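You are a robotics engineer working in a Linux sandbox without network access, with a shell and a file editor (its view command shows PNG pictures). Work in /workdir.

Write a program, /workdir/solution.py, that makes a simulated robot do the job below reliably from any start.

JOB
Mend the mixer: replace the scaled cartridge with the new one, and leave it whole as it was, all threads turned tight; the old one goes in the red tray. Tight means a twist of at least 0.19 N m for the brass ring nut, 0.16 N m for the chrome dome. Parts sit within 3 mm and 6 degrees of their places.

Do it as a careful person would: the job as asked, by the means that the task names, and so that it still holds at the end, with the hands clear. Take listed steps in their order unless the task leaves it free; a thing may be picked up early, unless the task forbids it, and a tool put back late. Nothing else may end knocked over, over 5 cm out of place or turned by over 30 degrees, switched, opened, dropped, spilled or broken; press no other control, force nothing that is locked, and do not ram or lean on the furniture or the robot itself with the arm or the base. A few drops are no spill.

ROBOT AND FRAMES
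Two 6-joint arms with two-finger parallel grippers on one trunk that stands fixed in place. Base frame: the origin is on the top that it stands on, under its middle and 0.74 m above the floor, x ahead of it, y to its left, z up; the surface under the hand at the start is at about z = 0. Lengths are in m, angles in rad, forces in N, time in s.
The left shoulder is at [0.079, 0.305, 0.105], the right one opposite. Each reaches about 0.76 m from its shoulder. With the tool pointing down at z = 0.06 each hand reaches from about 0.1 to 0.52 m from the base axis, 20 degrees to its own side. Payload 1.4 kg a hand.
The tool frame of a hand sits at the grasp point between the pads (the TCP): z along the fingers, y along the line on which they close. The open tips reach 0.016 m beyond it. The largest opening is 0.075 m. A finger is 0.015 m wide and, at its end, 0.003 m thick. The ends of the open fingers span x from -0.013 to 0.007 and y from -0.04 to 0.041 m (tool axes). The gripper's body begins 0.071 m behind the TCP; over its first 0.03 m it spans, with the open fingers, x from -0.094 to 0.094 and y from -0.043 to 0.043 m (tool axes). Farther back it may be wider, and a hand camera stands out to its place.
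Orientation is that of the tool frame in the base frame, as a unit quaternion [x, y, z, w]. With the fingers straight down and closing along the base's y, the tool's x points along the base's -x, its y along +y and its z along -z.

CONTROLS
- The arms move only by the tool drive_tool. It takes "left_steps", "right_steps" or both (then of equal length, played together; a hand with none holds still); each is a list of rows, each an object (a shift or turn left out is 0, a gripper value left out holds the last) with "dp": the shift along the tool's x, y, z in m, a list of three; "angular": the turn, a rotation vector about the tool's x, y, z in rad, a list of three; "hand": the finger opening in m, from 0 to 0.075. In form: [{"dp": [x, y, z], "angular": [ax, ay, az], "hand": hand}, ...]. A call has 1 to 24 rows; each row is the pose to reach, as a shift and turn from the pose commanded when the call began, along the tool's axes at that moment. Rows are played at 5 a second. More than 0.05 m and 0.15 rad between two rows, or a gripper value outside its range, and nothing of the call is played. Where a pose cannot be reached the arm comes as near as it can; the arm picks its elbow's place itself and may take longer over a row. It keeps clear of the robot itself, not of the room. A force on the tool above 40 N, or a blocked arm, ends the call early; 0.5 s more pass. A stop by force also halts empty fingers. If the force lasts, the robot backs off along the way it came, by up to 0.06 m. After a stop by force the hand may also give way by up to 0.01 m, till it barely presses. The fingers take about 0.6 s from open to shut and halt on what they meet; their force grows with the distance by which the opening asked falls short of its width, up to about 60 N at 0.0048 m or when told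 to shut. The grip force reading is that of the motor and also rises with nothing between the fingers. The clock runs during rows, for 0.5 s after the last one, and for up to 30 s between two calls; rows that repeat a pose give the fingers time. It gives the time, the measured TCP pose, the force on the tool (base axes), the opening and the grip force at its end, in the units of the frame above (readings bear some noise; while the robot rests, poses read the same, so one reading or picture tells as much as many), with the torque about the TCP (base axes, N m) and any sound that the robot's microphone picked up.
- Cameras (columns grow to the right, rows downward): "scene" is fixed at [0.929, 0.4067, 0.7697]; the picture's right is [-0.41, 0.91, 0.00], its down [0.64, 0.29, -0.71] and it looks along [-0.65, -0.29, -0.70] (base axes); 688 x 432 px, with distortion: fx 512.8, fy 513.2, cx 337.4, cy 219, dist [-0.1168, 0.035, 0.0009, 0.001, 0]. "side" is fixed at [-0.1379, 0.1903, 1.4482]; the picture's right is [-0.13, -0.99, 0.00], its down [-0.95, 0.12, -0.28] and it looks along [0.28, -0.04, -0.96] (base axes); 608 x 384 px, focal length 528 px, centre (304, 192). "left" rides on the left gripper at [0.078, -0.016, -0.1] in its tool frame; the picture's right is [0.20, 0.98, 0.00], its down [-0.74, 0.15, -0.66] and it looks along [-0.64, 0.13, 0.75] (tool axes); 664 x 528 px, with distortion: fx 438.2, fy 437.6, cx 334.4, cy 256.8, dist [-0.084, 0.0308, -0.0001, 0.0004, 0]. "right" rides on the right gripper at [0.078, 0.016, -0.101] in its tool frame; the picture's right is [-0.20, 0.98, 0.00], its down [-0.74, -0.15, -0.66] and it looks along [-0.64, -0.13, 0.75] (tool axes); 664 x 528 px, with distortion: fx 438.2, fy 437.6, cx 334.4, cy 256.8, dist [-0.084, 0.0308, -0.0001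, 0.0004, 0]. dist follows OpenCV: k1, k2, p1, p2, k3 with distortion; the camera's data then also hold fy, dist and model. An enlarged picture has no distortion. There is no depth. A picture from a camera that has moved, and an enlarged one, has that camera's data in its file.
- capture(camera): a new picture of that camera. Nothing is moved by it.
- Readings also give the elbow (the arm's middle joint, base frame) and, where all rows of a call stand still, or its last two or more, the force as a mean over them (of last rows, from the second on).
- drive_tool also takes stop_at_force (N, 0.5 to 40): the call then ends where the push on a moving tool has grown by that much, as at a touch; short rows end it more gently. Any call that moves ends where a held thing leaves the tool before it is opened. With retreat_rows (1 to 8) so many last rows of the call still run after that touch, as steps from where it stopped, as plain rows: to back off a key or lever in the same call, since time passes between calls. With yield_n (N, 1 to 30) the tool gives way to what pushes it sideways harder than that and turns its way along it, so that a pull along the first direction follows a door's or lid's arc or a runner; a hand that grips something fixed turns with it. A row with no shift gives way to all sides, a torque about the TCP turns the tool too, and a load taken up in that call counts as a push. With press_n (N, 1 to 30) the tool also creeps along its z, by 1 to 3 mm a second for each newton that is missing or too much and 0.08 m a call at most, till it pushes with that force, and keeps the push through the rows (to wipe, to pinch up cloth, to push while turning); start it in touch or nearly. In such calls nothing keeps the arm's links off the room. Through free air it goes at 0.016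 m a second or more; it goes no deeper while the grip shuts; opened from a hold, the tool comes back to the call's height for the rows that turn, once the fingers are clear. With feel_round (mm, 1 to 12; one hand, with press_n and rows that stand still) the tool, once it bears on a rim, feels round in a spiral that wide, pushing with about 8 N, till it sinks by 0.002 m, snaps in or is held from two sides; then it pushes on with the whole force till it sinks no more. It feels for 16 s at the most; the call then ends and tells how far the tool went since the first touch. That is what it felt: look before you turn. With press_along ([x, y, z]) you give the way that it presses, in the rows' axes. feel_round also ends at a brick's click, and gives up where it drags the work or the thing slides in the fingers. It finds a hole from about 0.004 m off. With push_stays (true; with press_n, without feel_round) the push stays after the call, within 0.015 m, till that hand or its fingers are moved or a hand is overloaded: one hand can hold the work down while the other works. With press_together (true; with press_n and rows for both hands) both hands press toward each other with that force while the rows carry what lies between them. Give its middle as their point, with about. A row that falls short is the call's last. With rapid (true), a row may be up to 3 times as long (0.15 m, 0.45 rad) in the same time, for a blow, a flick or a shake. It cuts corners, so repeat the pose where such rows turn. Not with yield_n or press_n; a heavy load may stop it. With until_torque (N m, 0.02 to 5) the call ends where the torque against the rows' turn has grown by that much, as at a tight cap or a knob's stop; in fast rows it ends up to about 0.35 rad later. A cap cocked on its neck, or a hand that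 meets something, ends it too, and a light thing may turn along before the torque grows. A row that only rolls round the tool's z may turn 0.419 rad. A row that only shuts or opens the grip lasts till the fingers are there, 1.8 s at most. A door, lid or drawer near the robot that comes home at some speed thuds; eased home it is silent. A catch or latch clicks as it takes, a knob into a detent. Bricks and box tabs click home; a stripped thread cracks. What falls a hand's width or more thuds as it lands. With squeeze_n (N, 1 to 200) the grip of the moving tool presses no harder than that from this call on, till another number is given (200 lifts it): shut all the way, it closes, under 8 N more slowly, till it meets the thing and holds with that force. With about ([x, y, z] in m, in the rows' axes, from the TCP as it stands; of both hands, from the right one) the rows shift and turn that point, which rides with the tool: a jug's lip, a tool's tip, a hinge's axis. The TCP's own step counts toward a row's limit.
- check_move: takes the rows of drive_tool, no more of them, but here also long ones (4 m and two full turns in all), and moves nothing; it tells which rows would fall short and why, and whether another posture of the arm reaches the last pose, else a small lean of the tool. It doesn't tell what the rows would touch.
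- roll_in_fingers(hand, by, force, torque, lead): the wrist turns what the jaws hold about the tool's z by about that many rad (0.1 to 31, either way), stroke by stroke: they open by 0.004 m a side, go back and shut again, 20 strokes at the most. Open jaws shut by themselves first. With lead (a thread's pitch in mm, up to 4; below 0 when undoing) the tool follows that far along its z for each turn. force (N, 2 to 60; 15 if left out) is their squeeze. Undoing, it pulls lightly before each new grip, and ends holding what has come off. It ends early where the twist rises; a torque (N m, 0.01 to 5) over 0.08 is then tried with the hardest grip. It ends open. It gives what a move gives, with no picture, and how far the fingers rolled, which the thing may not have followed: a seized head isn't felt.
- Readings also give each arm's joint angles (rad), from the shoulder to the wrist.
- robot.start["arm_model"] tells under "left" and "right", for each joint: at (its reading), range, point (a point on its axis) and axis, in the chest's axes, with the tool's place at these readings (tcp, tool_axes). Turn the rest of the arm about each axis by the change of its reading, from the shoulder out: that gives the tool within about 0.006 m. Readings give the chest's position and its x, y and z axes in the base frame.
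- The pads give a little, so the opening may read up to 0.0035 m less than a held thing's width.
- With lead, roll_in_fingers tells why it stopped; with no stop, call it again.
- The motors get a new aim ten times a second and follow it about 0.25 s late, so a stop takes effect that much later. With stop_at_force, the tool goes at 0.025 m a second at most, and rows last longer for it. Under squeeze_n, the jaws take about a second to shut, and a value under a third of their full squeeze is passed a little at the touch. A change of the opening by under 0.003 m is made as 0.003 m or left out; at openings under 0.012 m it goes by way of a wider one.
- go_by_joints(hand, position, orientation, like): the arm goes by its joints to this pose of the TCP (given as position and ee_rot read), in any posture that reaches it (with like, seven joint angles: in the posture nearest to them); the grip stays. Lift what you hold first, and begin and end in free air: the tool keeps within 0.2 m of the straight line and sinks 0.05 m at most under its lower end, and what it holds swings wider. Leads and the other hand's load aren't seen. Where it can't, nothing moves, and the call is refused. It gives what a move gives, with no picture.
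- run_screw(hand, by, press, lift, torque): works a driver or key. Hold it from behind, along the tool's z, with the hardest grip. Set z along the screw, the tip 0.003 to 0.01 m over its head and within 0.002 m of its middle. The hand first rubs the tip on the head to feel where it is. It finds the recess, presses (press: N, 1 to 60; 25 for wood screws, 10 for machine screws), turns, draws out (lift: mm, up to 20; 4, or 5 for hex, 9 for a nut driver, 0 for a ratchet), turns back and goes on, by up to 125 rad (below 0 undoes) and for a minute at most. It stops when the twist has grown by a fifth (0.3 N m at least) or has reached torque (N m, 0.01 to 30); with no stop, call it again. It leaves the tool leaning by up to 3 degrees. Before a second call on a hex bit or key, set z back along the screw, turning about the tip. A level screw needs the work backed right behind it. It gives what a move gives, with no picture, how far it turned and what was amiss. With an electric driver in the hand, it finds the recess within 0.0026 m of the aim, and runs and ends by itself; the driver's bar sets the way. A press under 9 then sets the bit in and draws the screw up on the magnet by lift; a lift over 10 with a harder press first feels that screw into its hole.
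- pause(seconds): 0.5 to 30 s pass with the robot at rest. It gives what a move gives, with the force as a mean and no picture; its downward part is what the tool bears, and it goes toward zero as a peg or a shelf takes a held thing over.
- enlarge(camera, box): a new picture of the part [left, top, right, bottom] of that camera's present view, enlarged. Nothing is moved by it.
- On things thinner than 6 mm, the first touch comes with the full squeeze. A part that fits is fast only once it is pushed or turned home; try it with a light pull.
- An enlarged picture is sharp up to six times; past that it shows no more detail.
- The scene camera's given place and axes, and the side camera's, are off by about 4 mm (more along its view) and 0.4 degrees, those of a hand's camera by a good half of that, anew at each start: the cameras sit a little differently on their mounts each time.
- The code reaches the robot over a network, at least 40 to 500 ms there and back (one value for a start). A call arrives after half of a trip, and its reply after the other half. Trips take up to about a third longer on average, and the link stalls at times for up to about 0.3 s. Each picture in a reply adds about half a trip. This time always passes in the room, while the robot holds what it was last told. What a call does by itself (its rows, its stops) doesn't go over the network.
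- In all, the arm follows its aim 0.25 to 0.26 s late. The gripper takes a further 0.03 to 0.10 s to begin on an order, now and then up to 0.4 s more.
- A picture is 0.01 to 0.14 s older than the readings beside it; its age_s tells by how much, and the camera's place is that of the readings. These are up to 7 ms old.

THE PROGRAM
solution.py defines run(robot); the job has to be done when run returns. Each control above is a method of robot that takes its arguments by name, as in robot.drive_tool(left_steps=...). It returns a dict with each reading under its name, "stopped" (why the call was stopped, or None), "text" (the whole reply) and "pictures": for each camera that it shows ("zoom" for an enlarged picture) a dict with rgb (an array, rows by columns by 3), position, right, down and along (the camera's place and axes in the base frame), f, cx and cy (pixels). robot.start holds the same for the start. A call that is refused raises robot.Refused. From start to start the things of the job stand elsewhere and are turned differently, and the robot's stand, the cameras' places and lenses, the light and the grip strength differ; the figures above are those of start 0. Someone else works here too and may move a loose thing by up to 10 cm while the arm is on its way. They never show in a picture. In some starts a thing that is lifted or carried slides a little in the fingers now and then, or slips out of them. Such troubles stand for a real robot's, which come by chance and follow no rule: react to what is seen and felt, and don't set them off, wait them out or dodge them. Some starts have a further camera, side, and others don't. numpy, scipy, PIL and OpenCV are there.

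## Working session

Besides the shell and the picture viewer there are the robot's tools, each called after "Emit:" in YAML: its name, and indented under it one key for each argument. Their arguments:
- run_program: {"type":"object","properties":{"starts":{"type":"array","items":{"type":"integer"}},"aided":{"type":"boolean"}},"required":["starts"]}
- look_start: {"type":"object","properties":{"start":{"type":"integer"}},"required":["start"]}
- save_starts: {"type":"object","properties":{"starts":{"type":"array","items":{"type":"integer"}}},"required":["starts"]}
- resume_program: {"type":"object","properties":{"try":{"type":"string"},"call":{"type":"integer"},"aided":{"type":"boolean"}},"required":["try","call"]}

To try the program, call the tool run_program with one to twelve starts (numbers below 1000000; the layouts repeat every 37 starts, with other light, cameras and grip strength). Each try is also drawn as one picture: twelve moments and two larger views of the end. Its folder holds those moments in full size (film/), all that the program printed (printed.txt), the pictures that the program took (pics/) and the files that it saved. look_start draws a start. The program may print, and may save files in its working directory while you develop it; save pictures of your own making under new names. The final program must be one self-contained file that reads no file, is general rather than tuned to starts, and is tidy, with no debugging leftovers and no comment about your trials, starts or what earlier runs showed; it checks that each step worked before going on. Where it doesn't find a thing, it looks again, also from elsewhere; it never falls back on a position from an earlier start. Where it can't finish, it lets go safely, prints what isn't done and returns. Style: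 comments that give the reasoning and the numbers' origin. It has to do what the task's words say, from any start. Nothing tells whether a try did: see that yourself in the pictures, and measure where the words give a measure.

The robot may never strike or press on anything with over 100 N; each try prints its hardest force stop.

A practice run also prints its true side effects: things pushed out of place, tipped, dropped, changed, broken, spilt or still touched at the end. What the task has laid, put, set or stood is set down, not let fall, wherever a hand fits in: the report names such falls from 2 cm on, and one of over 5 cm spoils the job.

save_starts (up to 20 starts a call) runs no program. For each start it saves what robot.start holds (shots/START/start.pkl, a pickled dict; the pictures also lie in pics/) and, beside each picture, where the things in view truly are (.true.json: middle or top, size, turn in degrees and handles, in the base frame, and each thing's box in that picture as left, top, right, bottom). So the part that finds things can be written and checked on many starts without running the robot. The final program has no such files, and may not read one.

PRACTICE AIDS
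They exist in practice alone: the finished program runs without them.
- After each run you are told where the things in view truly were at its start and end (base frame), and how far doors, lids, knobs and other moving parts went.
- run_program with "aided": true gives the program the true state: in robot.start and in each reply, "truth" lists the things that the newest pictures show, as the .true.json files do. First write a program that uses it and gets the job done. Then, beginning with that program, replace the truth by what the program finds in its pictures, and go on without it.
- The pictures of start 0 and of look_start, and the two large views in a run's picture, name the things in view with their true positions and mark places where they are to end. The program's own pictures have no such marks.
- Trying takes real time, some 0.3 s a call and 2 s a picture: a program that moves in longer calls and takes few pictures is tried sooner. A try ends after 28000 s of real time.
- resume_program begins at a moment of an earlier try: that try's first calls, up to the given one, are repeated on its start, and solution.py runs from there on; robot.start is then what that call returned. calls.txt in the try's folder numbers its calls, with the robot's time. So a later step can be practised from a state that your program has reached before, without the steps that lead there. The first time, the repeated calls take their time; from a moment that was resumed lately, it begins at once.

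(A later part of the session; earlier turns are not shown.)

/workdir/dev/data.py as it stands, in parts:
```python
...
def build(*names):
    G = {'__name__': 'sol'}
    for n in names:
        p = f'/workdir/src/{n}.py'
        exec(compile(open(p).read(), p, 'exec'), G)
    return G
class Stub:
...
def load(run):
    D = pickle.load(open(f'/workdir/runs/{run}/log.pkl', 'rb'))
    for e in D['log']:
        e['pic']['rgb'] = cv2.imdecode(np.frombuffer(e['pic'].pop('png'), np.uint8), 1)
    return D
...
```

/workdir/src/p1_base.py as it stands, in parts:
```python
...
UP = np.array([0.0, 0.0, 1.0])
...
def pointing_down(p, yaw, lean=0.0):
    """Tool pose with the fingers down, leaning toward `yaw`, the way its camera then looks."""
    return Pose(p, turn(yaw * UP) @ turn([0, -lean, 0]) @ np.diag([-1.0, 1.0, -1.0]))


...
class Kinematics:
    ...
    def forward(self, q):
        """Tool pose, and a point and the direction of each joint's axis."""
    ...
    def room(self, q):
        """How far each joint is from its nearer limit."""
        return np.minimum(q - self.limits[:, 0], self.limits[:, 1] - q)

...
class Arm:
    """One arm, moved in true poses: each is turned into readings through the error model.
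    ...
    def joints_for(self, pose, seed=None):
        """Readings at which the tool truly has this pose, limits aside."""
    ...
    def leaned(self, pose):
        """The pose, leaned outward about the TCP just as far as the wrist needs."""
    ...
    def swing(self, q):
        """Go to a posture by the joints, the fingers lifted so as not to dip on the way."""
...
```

```bash
cd /workdir && cat lib1.py lib2.py; ls old
```

```text
import numpy as np, cv2, math, pickle
from scipy.spatial.transform import Rotation as Rot
np.set_printoptions(precision=4,suppress=True,linewidth=200)
DOWN=np.array([[-1.,0,0],[0,1,0],[0,0,-1]])
def rod(v): return cv2.Rodrigues(np.asarray(v,float))[0]
def log(R): return Rot.from_matrix(R).as_rotvec()
def Rz(a): return rod([0,0,a])
def Ry(a): return rod([0,a,0])
def Rx(a): return rod([a,0,0])
def unit(v): v=np.asarray(v,float); return v/np.linalg.norm(v)
class Kin:
    def __init__(s,start,side):
        m=start['arm_model'][side]; idx=[0,1,3,4,5,6]; s.idx=idx
        c=np.array(start['chest position'])
        s.at=np.array(m['at'])[idx]; s.rng=np.array(m['range'])[idx]
        s.pt=np.array(m['point'])[idx]+c; s.ax=np.array(m['axis'])[idx]; s.ax/=np.linalg.norm(s.ax,axis=1)[:,None]
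        s.p0=np.array(m['tcp'])+c; s.R0=Rot.from_matrix(np.array(m['tool_axes']).T).as_matrix()
    def fk(s,q,full=False):
        R=np.eye(3); t=np.zeros(3); P=[];A=[]
        for i in range(6):
            P.append(R@s.pt[i]+t); A.append(R@s.ax[i])
            Ri=rod(s.ax[i]*(q[i]-s.at[i])); t=t+R@(s.pt[i]-Ri@s.pt[i]); R=R@Ri
        p=R@s.p0+t; Rt=R@s.R0
        if full: return p,Rt,np.array(P),np.array(A)
        return p,Rt
    def ik(s,p,R,q=None):
        q=s.at.copy() if q is None else q.copy()
        for it in range(40):
            pp,RR,P,A=s.fk(q,True)
            e=np.r_[p-pp,log(R@RR.T)]
            if np.abs(e).max()<1e-6: break
            J=np.r_[np.cross(A,pp-P).T,A.T]
            dq=np.linalg.solve(J.T@J+1e-6*np.eye(6),J.T@e)
            q+=dq*min(1,0.4/np.abs(dq).max())
        return q,np.abs(e).max()
    def margin(s,q): return np.minimum(q-s.rng[:,0],s.rng[:,1]-q)
class Arm:
    def __init__(s,robot,side,start=None):
        s.robot=robot; s.side=side; start=start or robot.start; s.take(start); s.K=Kin(start,side) if 'arm_model' in start else Kin(pickle.loads(START),side)
        s.cp=s.p.copy(); s.cR=s.R.copy()
        if side in start['pictures']:
            pic=start['pictures'][side]
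            s.camp=s.R.T@(np.array(pic['position'])-s.p); s.camR=Rot.from_matrix(s.R.T@np.array([pic['right'],pic['down'],pic['along']]).T).as_matrix()
    def take(s,r):
        s.r=r
        s.p=np.array(r[s.side+'_position']); s.R=Rot.from_quat(r[s.side+'_ee_rot']).as_matrix()
        s.w=r[s.side+'_width']; s.F=np.array(r[s.side+'_ft_force']); s.T=np.array(r[s.side+'_wrist_torque']); s.q=np.array(r[s.side+'_joint angles'])[[0,1,3,4,5,6]]
    def show(s,tag=''):
        e=log(s.R@s.cR.T)
        print(f"{tag} t={s.r['t']:.1f} p={np.round(s.p,4)} err={np.round((s.p-s.cp)*1000,1)} rerr={np.round(np.degrees(e),1)} F={s.F} T={s.T} w={s.w} g={s.r[s.side+'_gripper_force']} q={np.round(s.q,2)} stop={s.r.get('stopped')}", [k+':'+str(v) for k,v in s.r.items() if 'reach' in k or 'sound' in k or 'heard' in k])
    def play(s,poses,hand=None,**kw):
        for k in range(0,len(poses),24):
            ch=poses[k:k+24]
            rows=[dict(dp=(s.cR.T@(p-s.cp)).tolist(),angular=log(s.cR.T@R).tolist()) for p,R in ch]
            if hand is not None:
                for r in rows: r['hand']=hand
            r=s.robot.drive_tool(**{s.side+'_steps':rows},**kw); s.take(r)
            s.cp,s.cR=ch[-1][0].copy(),ch[-1][1].copy()
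            if r['stopped']:
                s.cp,s.cR=s.p.copy(),s.R.copy()
                return r
        return r
    def move(s,p=None,R=None,hand=None,step=0.03,astep=0.12,hold=0,**kw):
        p=s.cp if p is None else np.array(p,float); R=s.cR if R is None else R
        rv=log(s.cR.T@R); dp=p-s.cp
        n=max(1,int(math.ceil(max(np.linalg.norm(dp)/step,np.linalg.norm(rv)/astep))))
        poses=[(s.cp+dp*(i+1)/n,s.cR@rod(rv*(i+1)/n)) for i in range(n)]
        return s.play(poses+poses[-1:]*hold,hand,**kw)
    def joints(s,q,hand=None,hold=1,**kw):
        q0,_=s.K.ik(s.cp,s.cR,s.q)
        n=1
        floor=min(s.cp[2],s.K.fk(q)[0][2],0.23)-0.002
        for k in np.arange(0,1,0.1):
            path=lambda u:q0+(q-q0)*u-np.array([0,0,0,k,0,0])*np.sin(np.pi*u)
            if min(s.K.fk(path(u))[0][2] for u in np.linspace(0,1,21))>floor: break
        while True:
            poses=[s.K.fk(path(i/n)) for i in range(n+1)]
            if all(np.linalg.norm(a[0]-b[0])<0.04 and np.linalg.norm(log(a[1].T@b[1]))<0.13 for a,b in zip(poses,poses[1:])): break
            n+=1
        return s.play(poses[1:]+poses[-1:]*hold,hand,**kw)
    def view(s,c,t,spin=None):
        """joint angles that put the camera at c looking at t"""
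        c=np.array(c,float); z=unit(np.array(t)-c); x=unit(np.cross(z,[1,0.01,0.02])); Rc=np.c_[x,np.cross(z,x),z]
        best=[]
        for a in np.radians(np.arange(0,360,10)):
            R=Rc@Rz(a)@s.camR.T; p=c-R@s.camp
            q,e=s.K.ik(p,R)
            m=s.K.margin(q).min()
            if e<1e-4 and m>0.03: best.append((min(m,0.3),np.degrees(a),q,p,R))
        return best
def gravity(K,q):
    p,R,P,A=K.fk(q,True)
    hand=p+R@[-0.045,0,-0.09]
    pts=[(1.4,(P[1]+P[2])/2,1),(1.0,(P[2]+P[3])/2,2),(0.5,(P[3]+P[4])/2,3),(0.4,P[5],4),(0.8,hand,5)]
    return np.array([sum(A[j]@np.cross(c-P[j],[0,0,-9.81*m]) for m,c,l in pts if l>=j) for j in range(6)])
def proj(p,P):
    d=np.array(P)-p['position']
    z=d@p['along']; x=(d@p['right'])/z; y=(d@p['down'])/z
    k=p.get('dist',[0,0]); r2=x*x+y*y; s=1+k[0]*r2+k[1]*r2*r2
    return p['cx']+p['f']*x*s, p['cy']+p['f']*y*s
class TArm(Arm):
    x=np.zeros(18)
    def true(s,p=None,R=None):
        q=s.K.ik(s.p if p is None else p,s.R if R is None else R,s.q)[0]
        p,R=s.K.fk(q+s.x[:6]+s.x[12:18]*gravity(s.K,q)); return p+R@s.x[6:9],R
    def qread(s,p,R,seed=None):
        qt,e=s.K.ik(p-R@s.x[6:9],R,s.q if seed is None else seed); q=qt-s.x[:6]
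        for i in range(2): q=qt-s.x[:6]-s.x[12:18]*gravity(s.K,q)
        return q
    def tpath(s,poses,hand=None,**kw):
        qs=[]
        for p,R in poses: qs.append(s.qread(p,R,qs[-1] if qs else None))
        m=min(s.K.margin(q).min() for q in qs)
        if m<0: print('LIMIT',m,qs[-1]); raise SystemExit
        return s.play([s.K.fk(q) for q in qs],hand,**kw)
    def tmove(s,p=None,R=None,hand=None,step=0.02,astep=0.1,hold=1,**kw):
        p0,R0=s.true(s.cp,s.cR); p=p0 if p is None else np.array(p,float); R=R0 if R is None else R
        rv=log(R0.T@R); dp=p-p0
        n=max(1,int(math.ceil(max(np.linalg.norm(dp)/step,np.linalg.norm(rv)/astep))))
        poses=[(p0+dp*(i+1)/n,R0@rod(rv*(i+1)/n)) for i in range(n)]
        return s.tpath(poses+poses[-1:]*hold,hand,**kw)
    def leaned(s,p,R):
        d=unit(np.r_[(p-s.K.pt[0])[:2],0]); ax=np.cross(d,[0,0,1])
        for a in np.arange(0,1.2,0.01):
            Ra=rod(ax*a)@R
            if s.K.margin(s.qread(p,Ra))[3]>0.02: break
        return Ra
    def go(s,p,R,hand=None,step=0.03,astep=0.1,hold=1,**kw):
        p0,R0=s.true(s.cp,s.cR); p=np.array(p,float); R=s.leaned(p,R)
        rv=log(R0.T@R); dp=p-p0
        n=max(1,int(math.ceil(max(np.linalg.norm(dp)/step,np.linalg.norm(rv)/astep))))
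        poses=[(p0+dp*(i+1)/n,s.leaned(p0+dp*(i+1)/n,R0@rod(rv*(i+1)/n))) for i in range(n)]
        return s.tpath(poses+poses[-1:]*hold,hand,**kw)
    def tshow(s,tag=''):
        p,R=s.true(); e=log(s.R@s.cR.T)
        extra=[l for l in s.r["text"].split("\n") if l.split(":")[0] not in KNOWN and not l.startswith(("right_mean","stops so","taken"))]
        print(f"{tag} t={s.r['t']:.1f} p={np.round(p*1e3,1)} rot={np.round(np.degrees(log(R@DOWN.T)),1)} err={np.round((s.p-s.cp)*1000,1)} {np.round(np.degrees(e),1)} F={s.F} T={s.T} w={s.w} g={s.r[s.side+'_gripper_force']}",*extra)
KNOWN=['t','chest position','chest axes','head pan, tilt','pictures','truth']+[a+b for a in ('left','right') for b in ('_position','_ee_rot','_ft_force','_wrist_torque','_width','_gripper_force','_joint angles','_elbow'," joints allow a turn about the tool's z of")]
def pose(yaw,lean=0): return Rz(yaw)@Ry(-lean)@DOWN
def truth(r,*names):
    for t in r.get('truth',[]):
        if any(n in t['name'] for n in names): print('    truth',t['name'],t['centre'],'yaw',t['yaw'],'tilt',t['tilt'],'z',t['foot_top_z'],t['size'],{k:v for k,v in t.items() if k not in ('name','centre','yaw','tilt','foot_top_z','size','box')})
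DATA=[]
def shot(A,P=None,half=110,tag='',names=('lever','dome','nut','cartridge')):
    if P is None: r=A.robot.capture(camera=A.side); pic=r['pictures'][A.side]
    else:
        cp,cR=A.true(); d=(cR@A.camR).T@(np.array(P)-cp-cR@A.camp); u=334+438*d[0]/d[2]; v=257+438*d[1]/d[2]; h=half*528/664
        u=min(max(u,half),664-half); v=min(max(v,h),528-h)
        r=A.robot.enlarge(camera=A.side,box=[int(u-half),int(v-h),int(u+half),int(v+h)]); pic=r['pictures']['zoom']
    DATA.append(dict(side=A.side,q=A.q,p=A.p,R=A.R,pic=pic,F=A.F,w=A.w,tag=tag,truth=r.get('truth')))
    pickle.dump(DATA,open('data.pkl','wb'))
    if tag: cv2.imwrite(f'my_{len(DATA):02d}_{tag}.png',np.ascontiguousarray(pic['rgb'][...,::-1]))
    if names: truth(r,*names)
    return r

def stroke(L,M,a0,a1,z0,z1,da=0.14,**kw):
    n=int(math.ceil(abs(a1-a0)/da))
    return L.tpath([(M+[0,0,z0+(z1-z0)*(i+1)/n],pose(a0+(a1-a0)*(i+1)/n)) for i in range(n)],**kw)
def side(R,P,half=45,tag='side'):
    p=R.p+R.R@R.camp; d=(R.R@R.camR).T@(np.array(P)-p); u=334+438*d[0]/d[2]; v=257+438*d[1]/d[2]
    r=R.robot.enlarge(camera='right',box=[int(u-half*1.25),int(v-half),int(u+half*1.25),int(v+half)]); pic=r['pictures']['zoom']
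    DATA.append(dict(side='right',pic=pic,tag=tag)); cv2.imwrite(f'my_{len(DATA):02d}_{tag}.png',np.ascontiguousarray(pic['rgb'][...,::-1]))
def camview(L,c,t,yaw):
    """true tool pose with camera at c looking at t, tool yaw near given"""
    c=np.array(c,float); z=unit(np.array(t)-c); x=unit(np.cross(z,[1,0.01,0.02])); Rc=np.c_[x,np.cross(z,x),z]
    best=None
    for a in np.radians(np.arange(0,360,5)):
        R=Rc@Rz(a)@L.camR.T; e=np.linalg.norm(log(R@pose(yaw).T))
        if best is None or e<best[0]: best=(e,c-R@L.camp,R)
    return best[1:]
def tr(robot,n,r=None):
    r=r or robot.capture(camera='left')
    t=[t for t in r['truth'] if n in t['name']]
    return t[0] if t else dict(centre=[0,0,0],yaw=0,tilt=0,foot_top_z=[0,0])
def ts(t): return f"{t['centre']} y{t['yaw']} t{t['tilt']} {t['foot_top_z']}"
ana1.py
ana2.py
ana3.py
ana4.py
cal12.pkl
cal13.pkl
cal14.pkl
e1.py
e10.py
e11.py
e12.py
e13.py
e14.py
e15.py
e16.py
e17.py
e2.py
e3.py
e4.py
e5.py
e6.py
e7.py
e8.py
e9.py
fing.py
fing2.py
kin.py
lib0.py
t.py
```

```bash
cd /workdir && sed -n 288,312p src/p1_base.py; for i in 10 11 12 13 14 15 16 17; do echo "## e$i"; cat old/e$i.py; done | head -300
```

```text
    """
    OFFSET, SAG, PLAY = slice(0, 6), slice(6, 12), slice(12, 18)
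    HAND_SHIFT, HAND_TURN, FOOT, STRETCH = slice(18, 21), slice(21, 24), slice(24, 27), slice(27, 36)
    PITCH = 3           # the wrist joint that limits how high the hand can point straight down
    ROW = 0.04, 0.13    # longest row used, a little under the 0.05 m and 0.15 rad allowed

    def __init__(self, robot, side):
        self.robot, self.side = robot, side
        self.kin = Kinematics(robot.start, side)
        self.errors = np.zeros(36)
        self.given_mount = self.kin.tool.inv() @ camera_pose(robot.start['pictures'][side])
        self.mount, self.white = self.given_mount, np.ones(3)
        self.heard = ''
        self.take(robot.start)
        self.aim = self.read        # the pose that the next rows count from

    def locate(self, read, angles):
        q = self.kin.inverse(read, angles)
        self.read, self.q = read, angles if q is None else q

    def take(self, reply):
        side = self.side
        axes = Rotation.from_quat(reply[side + '_ee_rot']).as_matrix()
        self.locate(Pose(reply[side + '_position'], axes),
                    np.array(reply[side + '_joint angles'])[self.kin.moving])
## e10
M=np.array([0.335,0.195,0])
def run(robot):
    L,R=arms(robot); L.tshow()
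    L.go(M+[0,0,0.21],pose(-0.3,0.3)); L.go([0.36,0.36,0.21],pose(0.2,0.3)); L.go([0.36,0.36,0.09],pose(0.2,0.3)); 
    L.tmove([0.36,0.36,0.06],stop_at_force=5,step=0.003); L.tshow('set'); shot(L,names=['scaled'],tag='tray')
    L.tmove(hand=0.06,hold=3); L.go([0.36,0.36,0.2],pose(0.2,0.3)); shot(L,names=['scaled'],tag='tray')
    for c in ([-0.0,0,0.3],[-0.02,0.05,0.28],[-0.06,0.0,0.28],[-0.02,-0.05,0.28]):
        p,Rt=camview(L,M+c,M+[0.02,0,0.11],0); print(p,log(Rt@DOWN.T)); L.go(p,Rt,hand=0.075); shot(L,M+[0,0,0.11],70,tag='bore',names=[])
    N=np.array([0.228,0.402,0])
    L.go([0.26,0.4,0.2],pose(0.6));
    for yaw in (0.6,1.5,-0.3):
        L.go(N+[0,0,0.14],pose(yaw)); shot(L,N+[0,0,0.05],100,tag='new',names=['new'])
## e11
M=np.array([0.335,0.195,0])
def run(robot):
    L,R=arms(robot); L.tshow()
    N=np.array([0.228,0.402,0])
    a=1.75; lean=0.3
    G=pose(a,lean)@[-0.002,0,-0.014]
    L.go(N+G+[0,0,0.12],pose(a,lean),hand=0.05); L.tmove(N+G+[0,0,0.059],step=0.01); shot(L,tag='pre',names=['new']); L.tmove(hand=0.0,hold=4,squeeze_n=50); L.tshow('grip'); shot(L,tag='grip',names=['new'])
    L.tmove(N+G+[0,0,0.1]); L.go(N+G+[0,0,0.2],pose(a,lean))
    b=a-math.radians(177); G=pose(b,lean)@[-0.002,0,-0.014]
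    L.go(N+[0.05,-0.05,0.2],pose(0,lean)); L.go(M+G+[0,0,0.2],pose(b,lean)); L.tmove(M+G+[0,0,0.173],pose(b,lean)); L.tshow('over'); shot(L,tag='over',names=['new']);  shot(L,M+[0,0,0.15],130,tag='over',names=[]); side(R,M+[0,0,0.15],90)
## e12
M=np.array([0.335,0.195,0])
def tr(r,n): return [t for t in r['truth'] if n in t['name']][0]
def run(robot):
    L,R=arms(robot)
    p0,R0=L.true(); t=tr(robot.capture(camera='left'),'new'); c=np.array(t['centre'])
    p0=p0+np.r_[(M-c)[:2],0]
    for dx,dy,a in [(0,0,0),(2,0,0),(0,3,0),(-4,0,0),(0,0,6),(0,0,12),(0,0,0)]:
        Ra=Rz(math.radians(a)); p=M+Ra@(p0-M)+[dx*1e-3,dy*1e-3,0]
        L.tmove(p,Ra@R0,step=0.005); t0=tr(robot.capture(camera='left'),'new')
        L.tmove(p-[0,0,0.024],step=0.002,stop_at_force=8); t=tr(robot.capture(camera='left'),'new')
        print(dx,dy,a,t0['centre'],t0['yaw'],'->',t['centre'],t['yaw'],t['tilt'],t['foot_top_z'],L.F,np.round(L.true()[0]*1e3,1),bool(L.r['stopped']))
        if L.r['stopped'] and t['foot_top_z'][0]>0.104:
            q=L.true()[0]; L.tmove([p[0],p[1],q[2]-0.005],step=0.002,hold=3); t=tr(robot.capture(camera='left'),'new')
            print('    more',t['centre'],t['yaw'],t['tilt'],t['foot_top_z'],L.F,np.round(L.true()[0]*1e3,1))
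        L.tmove(p,step=0.004)
    for k in range(1,15):
        L.tmove(p-[0,0,0.02+0.003*k],step=0.002,hold=2); t=tr(robot.capture(camera='left'),'new'); print(k,t['centre'],t['yaw'],t['tilt'],t['foot_top_z'],L.F,np.round(L.true()[0]*1e3,1),L.r.get('heard'))
        if L.F[2]>30: break
    side(R,M+[0,0,0.13],70)
## e13
M=np.array([0.335,0.195,0])
def run(robot):
    L,R=arms(robot)
    p0,R0=L.true(); L.tmove(hand=0.05,hold=3); L.tmove(p0+[0,0,0.05]); L.go([0.25,0,0.19],pose(-0.5),hand=0.06); L.go([0.25,0,0.07],pose(-0.5)); L.tmove([0.25,0,0.036],step=0.01)
    L.tmove(hand=0.0,hold=3,squeeze_n=30); L.tshow('grip'); L.go([0.25,0,0.185],pose(-0.5)); L.go([0.3,0.1,0.185],pose(0.8)); L.go(M+[0,0,0.185],pose(1.3)); L.go(M+[0,0,0.172],pose(1.3));L.tmove(M+[0,0,0.166],pose(1.3))
    p0,R0=L.true(); t=tr(robot,'nut'); c=np.array(t['centre']); print(ts(t)); shot(L,M+[0,0,0.14],110,tag='nut',names=[])
    p0=p0+np.r_[(M-c)[:2],0]
    for dx,dy in [(0,0),(1,0),(2,0),(0,2),(-3,0),(0,-4),(0,0)]:
        p=p0+[dx*1e-3,dy*1e-3,0]
        L.tmove(p,R0,step=0.005); t0=tr(robot,'nut')
        L.tmove(p-[0,0,0.024],step=0.002,stop_at_force=6); t=tr(robot,'nut')
        print(dx,dy,ts(t0),'->',ts(t),L.F,np.round(L.true()[0]*1e3,1),bool(L.r['stopped']))
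        q=L.true()[0]; L.tmove([p[0],p[1],q[2]-0.003],step=0.002,hold=3); t=tr(robot,'nut')
        print('    more',ts(t),L.F,np.round(L.true()[0]*1e3,1))
        L.tmove(p,step=0.004)
## e14
M=np.array([0.3345,0.1952,0])
def run(robot):
    L,R=arms(robot)
    p0,R0=L.true()
    L.tmove(p0-[0,0,0.024],step=0.002,stop_at_force=6); L.tmove(hand=0.05,hold=3); print(ts(tr(robot,'nut')))
    a0,a1=-1.9,1.3
    z=0.1425
    L.tmove(M+[0,0,z],pose(a1),step=0.003)
    for k in range(10):
        L.tmove(hand=0.0,hold=3,squeeze_n=40); L.tshow('grip')
        for j in range(2):
            stroke(L,M,a1+(a0-a1)*j/2,a1+(a0-a1)*(j+1)/2,z-0.001-0.0004*j,z-0.0014-0.0004*j,until_torque=0.25); L.tshow('  turn')
            if L.r['stopped']: break
        r=robot.capture(camera='left'); print('   ',ts(tr(robot,'nut',r)),ts(tr(robot,'basin mixer',r)))
        if L.r['stopped']: 
            for i in range(3): L.take(robot.pause(seconds=0.5)); print(L.T)
            break
        z-=0.0007
        L.tmove(hand=0.05,hold=2); stroke(L,M,a0,a1,z,z,da=0.4,rapid=True); L.tmove(hold=1)
## e15
M=np.array([0.3345,0.1952,0])
def run(robot):
    L,R=arms(robot)
    z=0.1385
    for sq in (25,40,200):
        L.tmove(hand=0.05,hold=2); a=math.atan2(-L.true()[1][1,0],-L.true()[1][0,0]); stroke(L,M,a,0.5,z,z,da=0.4,rapid=True); L.tmove(hold=2)
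        L.tmove(hand=0.0,hold=4,squeeze_n=sq); L.tshow('grip')
        for k in range(1,13):
            L.tmove(M+[0,0,z],pose(0.5-0.025*k),hold=1)
            r=robot.capture(camera='left'); n=tr(robot,'nut',r); m=tr(robot,'basin mixer',r)
            print(k,'lag %.1f'%np.degrees(log(L.R@L.cR.T)[2]),'Tz',L.T[2],'w',L.w,'nut',n['yaw'],'mixer',m['centre'][:2],m['yaw'],L.r.get('heard',''))
## e16
M=np.array([0.3348,0.1955,0])
def run(robot):
    L,R=arms(robot)
    L.tmove(hand=0.06,hold=3); L.tmove(M+[0,0,0.17]); D=np.array([0.255,0.1005,0])
    L.go(D+[0,0,0.18],pose(-0.8),hand=0.065); L.go(D+[0,0,0.06],pose(-0.8)); L.tmove(D+[0,0,0.029],step=0.01); L.tmove(hand=0.0,hold=3,squeeze_n=30); L.tshow('grip')
    L.go(D+[0,0,0.182],pose(-0.8)); L.go([0.3,0.15,0.182],pose(0.5)); L.go(M+[0,0,0.182],pose(1.3)); L.go(M+[0,0,0.172],pose(1.3));L.tmove(M+[0,0,0.160],pose(1.3))
    p0,R0=L.true(); t=tr(robot,'dome'); c=np.array(t['centre']); print(ts(t)); shot(L,M+[0,0,0.14],110,tag='dome',names=[])
    p0=p0+np.r_[(M-c)[:2],0]
    for dx,dy in [(0,0),(2,0),(0,3),(-4,0),(0,-5),(0,0)]:
        p=p0+[dx*1e-3,dy*1e-3,0]
        L.tmove(p,R0,step=0.005); t0=tr(robot,'dome')
        L.tmove(p-[0,0,0.026],step=0.002,stop_at_force=6); t=tr(robot,'dome')
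        print(dx,dy,ts(t0),'->',ts(t),L.F,np.round(L.true()[0]*1e3,1),bool(L.r['stopped']))
        if dx or dy: L.tmove(p,step=0.004)
    L.tmove(hand=0.06,hold=3); print(ts(tr(robot,'dome')))
    a0,a1=-1.9,1.3
    z=0.1405
    L.tmove(M+[0,0,z],pose(a1),step=0.003)
    for k in range(8):
        L.tmove(hand=0.0,hold=3,squeeze_n=40)
        stroke(L,M,a1,a0,z-0.001,z-0.0018,until_torque=0.2)
        r=robot.capture(camera='left'); print(k,L.T[2],np.round(L.true()[0]*1e3,1),L.w,ts(tr(robot,'dome',r)),tr(robot,'basin mixer',r)['yaw'])
        if L.r['stopped']: break
        z-=0.0007
        L.tmove(hand=0.06,hold=2); stroke(L,M,a0,a1,z,z,da=0.4,rapid=True); L.tmove(hold=1)
    for sq in (200,):
        L.tmove(hand=0.06,hold=2); a=math.atan2(-L.true()[1][1,0],-L.true()[1][0,0]); stroke(L,M,a,0.5,z,z,da=0.4,rapid=True); L.tmove(hold=2)
        L.tmove(hand=0.0,hold=4,squeeze_n=sq)
        for k in range(1,16):
            L.tmove(M+[0,0,z],pose(0.5-0.025*k),hold=1)
            r=robot.capture(camera='left'); n=tr(robot,'dome',r); m=tr(robot,'basin mixer',r)
            print(k,'lag %.1f'%np.degrees(log(L.R@L.cR.T)[2]),'Tz',L.T[2],'w',L.w,n['yaw'],m['yaw'],L.r.get('heard',''))
## e17
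M=np.array([0.3348,0.1950,0])
def run(robot):
    L,R=arms(robot)
    L.tmove(hand=0.062,hold=3); L.tmove(M+[0,0,0.17]); D=np.array([0.345,0.05,0]); P=pose(0,0.3)
    L.go(D+[0,0,0.18],P,hand=0.07); L.go(D+[0,0,0.07],P); L.tmove(hold=3); L.cp,L.cR=L.p.copy(),L.R.copy(); L.tmove(D+[0,0,0.032],P,step=0.01); L.tmove(hand=0.0,hold=3,squeeze_n=200); L.tshow('grip')
    L.go(D+[0,0,0.19],P); L.go(M+[-0.003,0,0.19],P); L.go(M+[-0.003,0,0.177],P)
    p0,R0=L.true(); t=tr(robot,'lever'); print(ts(t)); shot(L,M+[0,0,0.15],130,tag='lever',names=[]); side(R,M+[0,0,0.15],70)
    a=math.radians(t['yaw']); c=np.array(t['centre'])-0.036*np.array([math.cos(a),math.sin(a),0])
    p0=p0+np.r_[(M-c)[:2],0]; Ra=Rz(math.radians((179-t['yaw']+180)%360-180)); p0=M+Ra@(p0-M); R0=Ra@R0
    for dx,dy,a in [(0,0,0),(2,0,0),(0,2,0),(-3,0,0),(0,-4,0),(0,0,4),(0,0,-8),(0,0,0)]:
        Ra=Rz(math.radians(a)); p=M+Ra@(p0-M)+[dx*1e-3,dy*1e-3,0]
        L.tmove(p,Ra@R0,step=0.005); t0=tr(robot,'lever')
        L.tmove(p-[0,0,0.022],step=0.002,stop_at_force=4); t=tr(robot,'lever')
        print(dx,dy,a,ts(t0),'->',ts(t),L.F,np.round(L.true()[0]*1e3,1),bool(L.r['stopped']),L.r.get('heard'))
        L.tmove(p,step=0.004)
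    for k in range(1,15):
        L.tmove(p-[0,0,0.008+0.002*k],step=0.002,hold=2); r=L.r; t=tr(robot,'lever'); print(k,ts(t),L.F,np.round(L.true()[0]*1e3,1),r.get('heard'))
        if L.F[2]>32: break
    side(R,M+[0,0,0.14],70)
```

View /workdir/shots/3/pics/000_scene.png

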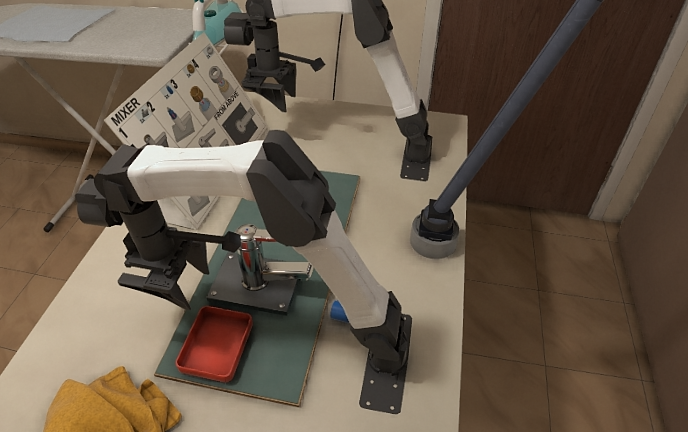

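```bash
cd /workdir && ls runs/024_start20 && cat runs/024_start20/printed.txt && cut -c1-260 runs/024_start20/calls.txt | head -70 && cd dev && python -c "
from data import *
G=build('p1_base'); D=load('024_start20'); a=G['Arm'](Stub(D['start']),'left'); print(a.kin.limits, a.kin.points)
for i,e in enumerate(D['log']): print(i,e['tag'],e['q'],a.kin.forward(e['q'])[0].p,round(a.kin.room(e['q']).min(),3))
"
```

```text
calls.txt
film
film.png
log.pkl
pics
printed.txt
solution.py
432 0.9953271028037384 [[ 0.218 -0.678  1.71   1.489  1.282  1.805]
 [-0.395 -0.678  1.699  1.5    1.442  1.744]
 [ 1.105 -0.678  1.699  1.5    1.442  1.744]
 [-0.482 -0.678  1.71   1.489  1.282  1.805]]
87
track mean [ 2.406 -0.071 -0.318  1.134  0.492 -2.085] sd [12.257  2.343  3.023  5.3    2.162  9.602] max [58.116  8.237 11.227 25.193 10.157 46.061]
1 1.1 s drive_tool
2 3.1 s drive_tool
3 7.2 s drive_tool
4 7.5 s capture
5 10.6 s drive_tool
6 10.8 s capture
7 13.3 s drive_tool
8 13.5 s capture
9 16.4 s drive_tool
10 16.7 s capture
11 21.6 s drive_tool
12 21.8 s capture
13 24.3 s drive_tool
14 24.6 s capture
15 27.2 s drive_tool
16 27.5 s capture
17 29.8 s drive_tool
18 30.0 s capture
19 31.9 s drive_tool
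20 32.2 s capture
21 34.5 s drive_tool
22 34.7 s capture
23 37.8 s drive_tool
24 38.1 s capture
25 40.4 s drive_tool
26 40.6 s capture
27 43.3 s drive_tool
28 43.5 s capture
29 46.2 s drive_tool
30 46.5 s capture
31 51.4 s drive_tool
32 51.6 s capture
33 54.5 s drive_tool
34 54.9 s capture
35 57.6 s drive_tool
36 57.9 s capture
37 60.5 s drive_tool
38 60.8 s capture
39 62.5 s drive_tool
40 62.7 s capture
41 65.6 s drive_tool
42 65.9 s capture
43 67.9 s drive_tool
44 68.1 s capture
45 73.0 s drive_tool
46 73.2 s capture
47 79.0 s drive_tool
48 80.9 s drive_tool
49 82.7 s drive_tool
50 82.9 s capture
51 86.1 s drive_tool
52 86.3 s capture
53 91.0 s drive_tool
54 91.3 s capture
55 93.0 s drive_tool
56 94.8 s drive_tool
57 97.5 s drive_tool
58 97.8 s capture
59 101.1 s drive_tool
60 101.4 s capture
61 105.7 s drive_tool
62 105.9 s capture
63 107.6 s drive_tool
64 110.1 s drive_tool
65 110.4 s capture
66 113.3 s drive_tool
67 113.5 s capture
68 116.8 s drive_tool
69 117.1 s capture
70 118.4 s drive_tool
[[-2.583  3.019]
 [-1.536  2.059]
 [ 0.035  3.054]
 [-1.536  1.536]
 [ 0.035  3.107]
 [-2.059  2.059]] [[0.06  0.3   0.064]
 [0.08  0.3   0.105]
 [0.19  0.3   0.345]
 [0.442 0.299 0.349]
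 [0.482 0.299 0.275]
 [0.443 0.299 0.24 ]]
0 over [-0.218 -0.261  1.383  1.518  1.505  0.957] [0.303 0.306 0.3  ] 0.018
1 over [-0.5   -0.679  1.703  1.519  1.271  1.79 ] [0.247 0.3   0.313] 0.017
2 over [ 0.216 -0.681  1.714  1.481  1.287  1.813] [0.21  0.178 0.314] 0.055
3 over [ 1.109 -0.68   1.7    1.462  1.437  1.741] [0.082 0.11  0.31 ] 0.073
4 high [ 0.914 -0.256  1.465  1.488  1.704  1.783] [0.211 0.07  0.287] 0.048
5 high [ 0.428 -0.16   1.557  1.396  1.763  1.911] [0.335 0.165 0.242] 0.14
6 high [ 0.345 -0.142  1.564  1.463  1.109  1.519] [0.272 0.104 0.265] 0.073
7 high [ 0.436 -0.469  1.827  1.187  1.26   1.294] [0.24  0.116 0.263] 0.349
8 high [ 0.399 -0.675  1.759  1.458  1.403  1.025] [0.178 0.18  0.275] 0.078
9 high [-0.001 -0.247  1.677  1.341  1.137  0.649] [0.294 0.206 0.243] 0.194
10 high [-0.167 -0.315  1.787  1.137  1.131  1.547] [0.354 0.238 0.262] 0.398
11 high [-0.178 -0.186  1.828  1.375  0.89   1.692] [0.328 0.207 0.233] 0.161
12 high [-0.171 -0.673  2.144  1.04   1.228  1.523] [0.292 0.241 0.22 ] 0.495
13 high [ 1.028 -0.663  2.024  1.253  2.03   1.911] [0.205 0.132 0.222] 0.149
14 high [ 0.649 -0.286  1.69   1.361  1.802 -0.395] [0.272 0.208 0.227] 0.175
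15 high [ 1.007 -0.682  2.045  1.371  2.141 -0.896] [0.231 0.251 0.229] 0.165
16 high [ 1.011 -0.607  2.164  1.082  2.174 -1.694] [0.281 0.193 0.225] 0.365
17 high [ 0.302 -0.616  1.965  1.213  1.862 -1.574] [0.291 0.322 0.248] 0.323
18 high [ 0.275 -0.598  1.751  1.467  1.864 -1.391] [0.252 0.339 0.282] 0.069
19 high [ 0.618 -0.132  1.542  1.408  1.93  -1.904] [0.36  0.206 0.266] 0.128
20 high [ 1.048 -0.041  1.701  1.467  2.22  -1.511] [0.307 0.144 0.227] 0.069
21 high [-0.09  -0.274  1.606  1.399  1.176 -1.916] [0.344 0.3   0.258] 0.137
22 low [0.728 0.185 1.528 1.454 1.571 1.93 ] [0.278 0.051 0.149] 0.081
23 low [0.729 0.322 1.429 1.388 1.572 1.134] [0.285 0.045 0.13 ] 0.148
24 low [ 0.886  0.437  1.194  1.481  1.569 -0.313] [0.289 0.041 0.148] 0.055
25 low [-0.138 -0.267  1.938  1.496  1.59  -1.345] [0.236 0.371 0.156] 0.04
26 low [-0.218 -0.15   1.944  1.347  1.579 -0.516] [0.245 0.365 0.13 ] 0.189
27 low [-0.487 -0.17   1.88   1.426  1.572  0.711] [0.245 0.366 0.15 ] 0.11
28 above [0.21  0.02  1.493 1.489 1.548 1.408] [0.336 0.193 0.205] 0.046
29 above [0.269 0.133 1.345 1.486 1.556 0.571] [0.342 0.195 0.207] 0.05
30 above [ 0.441  0.137  1.353  1.49   1.574 -0.457] [0.335 0.192 0.203] 0.045
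31 above [ 0.456  0.118  1.377  1.49   1.576 -0.61 ] [0.334 0.195 0.203] 0.046
```

```bash
cd /workdir && tail -3 runs/024_start20/calls.txt && python - <<'E'
import pickle,base64,zlib
D=pickle.load(open('runs/024_start20/log.pkl','rb')); S=D['start']
S={k:v for k,v in S.items() if k in('arm_model','chest position','chest axes')}
open('c3.py','w').write(f'''
S={S!r}
def run(robot):
    print(robot.start.keys())
    robot.start.update(S)
    r=robot.pause(seconds=0.5)
    for k in r:
        if k!='pictures': robot.start[k]=r[k]
    arm=Arm(robot,'left')
    M=np.array([0.335,0.195,0])
    old=robot.drive_tool
    class P:
        start=robot.start
        def drive_tool(s,**kw):
            c=robot.check_move(left_steps=kw['left_steps']); print('CHECK',c)
            r=old(**kw); print(len(kw['left_steps']),r['text']); return r
    arm.robot=P()
    arm.swing(arm.joints_for(arm.leaned(pointing_down(M + 0.205 * UP, -1.8))))
    print(arm.q)
''')
E
cat src/p1_base.py c3.py > solution.py
```

```text
69 117.1 s capture
70 118.4 s drive_tool
71 118.6 s capture
```

Emit:
resume_program:
  try: "024_start20"
  call: 69
  aided: true

```text
start 20: the program ran to its end; ended at 120 s after 3 calls; force stops 0; side effects: none; picture: runs/026_start20/film.png
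truly, at the start (base frame, m): new cartridge middle [0.217, 0.384, 0.047], turned -91.0 degrees; chrome dome middle [0.335, 0.195, 0.126], turned -180.0 degrees; tap lever middle [0.299, 0.195, 0.152], turned -180.0 degrees; scrap top [0.36, 0.345, 0.014], turned -90.0 degrees; red tray middle [0.36, 0.345, 0.023], turned -90.0 degrees; basin mixer middle [0.317, 0.195, 0.064], turned -180.0 degrees; basin mixer leaflet middle [0.601, -0.219, 0.133], turned -93.0 degrees; tap board middle [0.32, 0.12, 0.005], turned -90.0 degrees; yellow t-shirt middle [0.49, 0.532, 0.022], its own corners (two of the hem, then the upper outer ends) [[0.513, 0.481, 0.003], [0.484, 0.536, 0.002], [0.552, 0.564, 0.001], [0.375, 0.488, 0.002]], the middle of its top edge [0.455, 0.577, 0.002], 22% lying open
truly, at the end (base frame, m): new cartridge middle [0.217, 0.384, 0.047], turned -91.0 degrees; chrome dome middle [0.335, 0.195, 0.126], turned -180.0 degrees; tap lever middle [0.299, 0.195, 0.152], turned -180.0 degrees; scrap top [0.36, 0.345, 0.014], turned -90.0 degrees; basin mixer middle [0.317, 0.195, 0.064], turned -180.0 degrees; tap board middle [0.32, 0.12, 0.005], turned -90.0 degrees; basin mixer leaflet middle [0.601, -0.219, 0.133], turned -93.0 degrees; red tray middle [0.36, 0.345, 0.023], turned -90.0 degrees; yellow t-shirt middle [0.49, 0.532, 0.022], its own corners (two of the hem, then the upper outer ends) [[0.513, 0.481, 0.003], [0.484, 0.536, 0.002], [0.552, 0.564, 0.001], [0.375, 0.488, 0.002]], the middle of its top edge [0.455, 0.577, 0.002], 22% lying open
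y [0.14, -0.227, 0.017] rad about the base axes)', 'truth': [{'name': 'new cartridge', 'centre': [0.217, 0.384, 0.047], 'size': [0.035, 0.037, 0.073], 'yaw': -91.0, 'tilt': 0, 'foot_top_z': [0.01, 0.083]}, {'name': 'chrome dome', 'centre': [0.335, 0.195, 0.126], 'size': [0.046, 0.046, 0.016], 'yaw': -180.0, 'tilt': 0, 'foot_top_z': [0.118, 0.135]}, {'name': 'tap lever', 'centre': [0.299, 0.195, 0.152], 'size': [0.118, 0.045, 0.032], 'yaw': -180.0, 'tilt': 0, 'foot_top_z': [0.136, 0.168]}, {'name': 'scrap', 'top': [0.36, 0.345, 0.014], 'size': [0.124, 0.094], 'yaw': -90.0}, {'name': 'basin mixer', 'centre': [0.317, 0.195, 0.064], 'size': [0.196, 0.12, 0.108], 'yaw': -180.0, 'tilt': 0, 'foot_top_z': [0.01, 0.118]}, {'name': 'tap board', 'centre': [0.32, 0.12, 0.005], 'size': [0.6, 0.26, 0.01], 'yaw': -90.0, 'tilt': 0, 'foot_top_z': [0.0, 0.01]}, {'name': 'basin mixer leaflet', 'centre': [0.601, -0.219, 0.133], 'size': [0.42, 0.193, 0.265], 'yaw': -93.0, 'tilt': 0, 'foot_top_z': [0.0, 0.265]}, {'name': 'red tray', 'centre': [0.36, 0.345, 0.023], 'size': [0.13, 0.1, 0.025], 'yaw': -90.0, 'tilt': 0, 'foot_top_z': [0.01, 0.035]}, {'name': 'yellow t-shirt', 'centre': [0.49, 0.532, 0.022], 'corners': [[0.459, 0.638, 0.01], [0.374, 0.476, 0.005], [0.508, 0.421, 0.015], [0.585, 0.535, 0.017]], 'top_z': 0.065, 'own_corners': [[0.513, 0.481, 0.003], [0.484, 0.536, 0.002], [0.552, 0.564, 0.001], [0.375, 0.488, 0.002]], 'lies_open': 0.22, 'neck': [0.455, 0.577, 0.002]}], 'pictures': {}}
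10 t: 119.9
left_position: [0.3344, 0.1956, 0.2025]
left_ee_rot: [0.507, 0.859, 0.008, 0.077]
left_ft_force: [-0.9, 1.1, -2.2]
left_wrist_torque: [-0.18, -0.33, 0.05]
left_width: 0.0749
left_gripper_force: 0.1
left_joint angles: [0.452, 0.117, 0.0, 1.377, 1.491, 1.574, -0.613]
left_elbow: [0.106, 0.278, 0.367]
left hand out of reach, approached as far as the arm can: row 2 (row 2: joint 4 at its end (1 is at the shoulder); short by 0.003 m and 0.052 rad)
right_position: [0.3988, -0.298, 0.131]
right_ee_rot: [0.002, 1.0, 0.002, 0.002]
right_ft_force: [-0.4, 0.6, -0.5]
right_wrist_torque: [0.03, -0.01, 0.0]
right_width: 0.0749
right_gripper_force: 0.1
right_joint angles: [0.003, 0.435, 0.0, 1.269, 1.435, 1.567, 0.007]
right_elbow: [0.1911, -0.3, 0.3442]
left joints allow a turn about the tool's z of: [1.396, -2.793]
chest position: [0.0001, -0.0, 0.105]
chest axes: [[1.0, 0.0, 0.0], [0.0, 1.0, 0.0], [0.0, 0.0, 1.0]]
[ 0.4520425   0.11791418  1.37778691  1.49099699  1.57428235 -0.61450438]
```

```bash
cd /workdir && cut -c1-1100 runs/026_start20/printed.txt | head -3
```

```text
dict_keys(['stopped', 'text', 't', 'left_position', 'left_ee_rot', 'left_ft_force', 'left_wrist_torque', 'left_width', 'left_gripper_force', 'left_joint angles', 'left_elbow', 'right_position', 'right_ee_rot', 'right_ft_force', 'right_wrist_torque', 'right_width', 'right_gripper_force', 'right_joint angles', 'right_elbow', 'chest position', 'chest axes', 'taken', 'truth', 'pictures', 'arm_model'])
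CHECK {'stopped': None, 'text': 'left hand would fall short: row 2, 3, 4, 5, 6, 7, 8, 9, 10 (row 2: joint 4 at its end (1 is at the shoulder); short by 0.003 m and 0.052 rad; no clear posture reaches the last pose from here; it does with the tool turned by [0.14, -0.227, 0.017] rad about the base axes)', 'left hand would fall short': 'row 2, 3, 4, 5, 6, 7, 8, 9, 10 (row 2: joint 4 at its end (1 is at the shoulder); short by 0.003 m and 0.052 rad; no clear posture reaches the last pose from here; it does with the tool turned by [0.14, -0.227, 0.017] rad about the base axes)', 'truth': [{'name': 'new cartridge', 'centre': [0.217, 0.384, 0.047], 'size': [0.035, 0.037, 0.073], 'yaw': -91.0, 'tilt': 0, 'foot_top_z': [0.01, 0.083]}, {'name': 'chrome dome', 'centre': [0.335, 0.195, 0.126], 'size': [0.046, 0.046, 0.016], 'yaw': -180.0, 'tilt': 0, 'foot_top_z': [0.118, 0.135]}, {'name': 'tap lever', 'centre': [0.299, 0.195, 0.152], 'size': [0.118, 0.045, 0.032], 'yaw': -180.0, 'tilt': 0, 'foot_top_z': [0.136, 0.168]}, {'name': 'scrap', 'top': [0.36, 0.345, 0.014], 'size': [0.124, 0.094], 'yaw
10 t: 119.9
```

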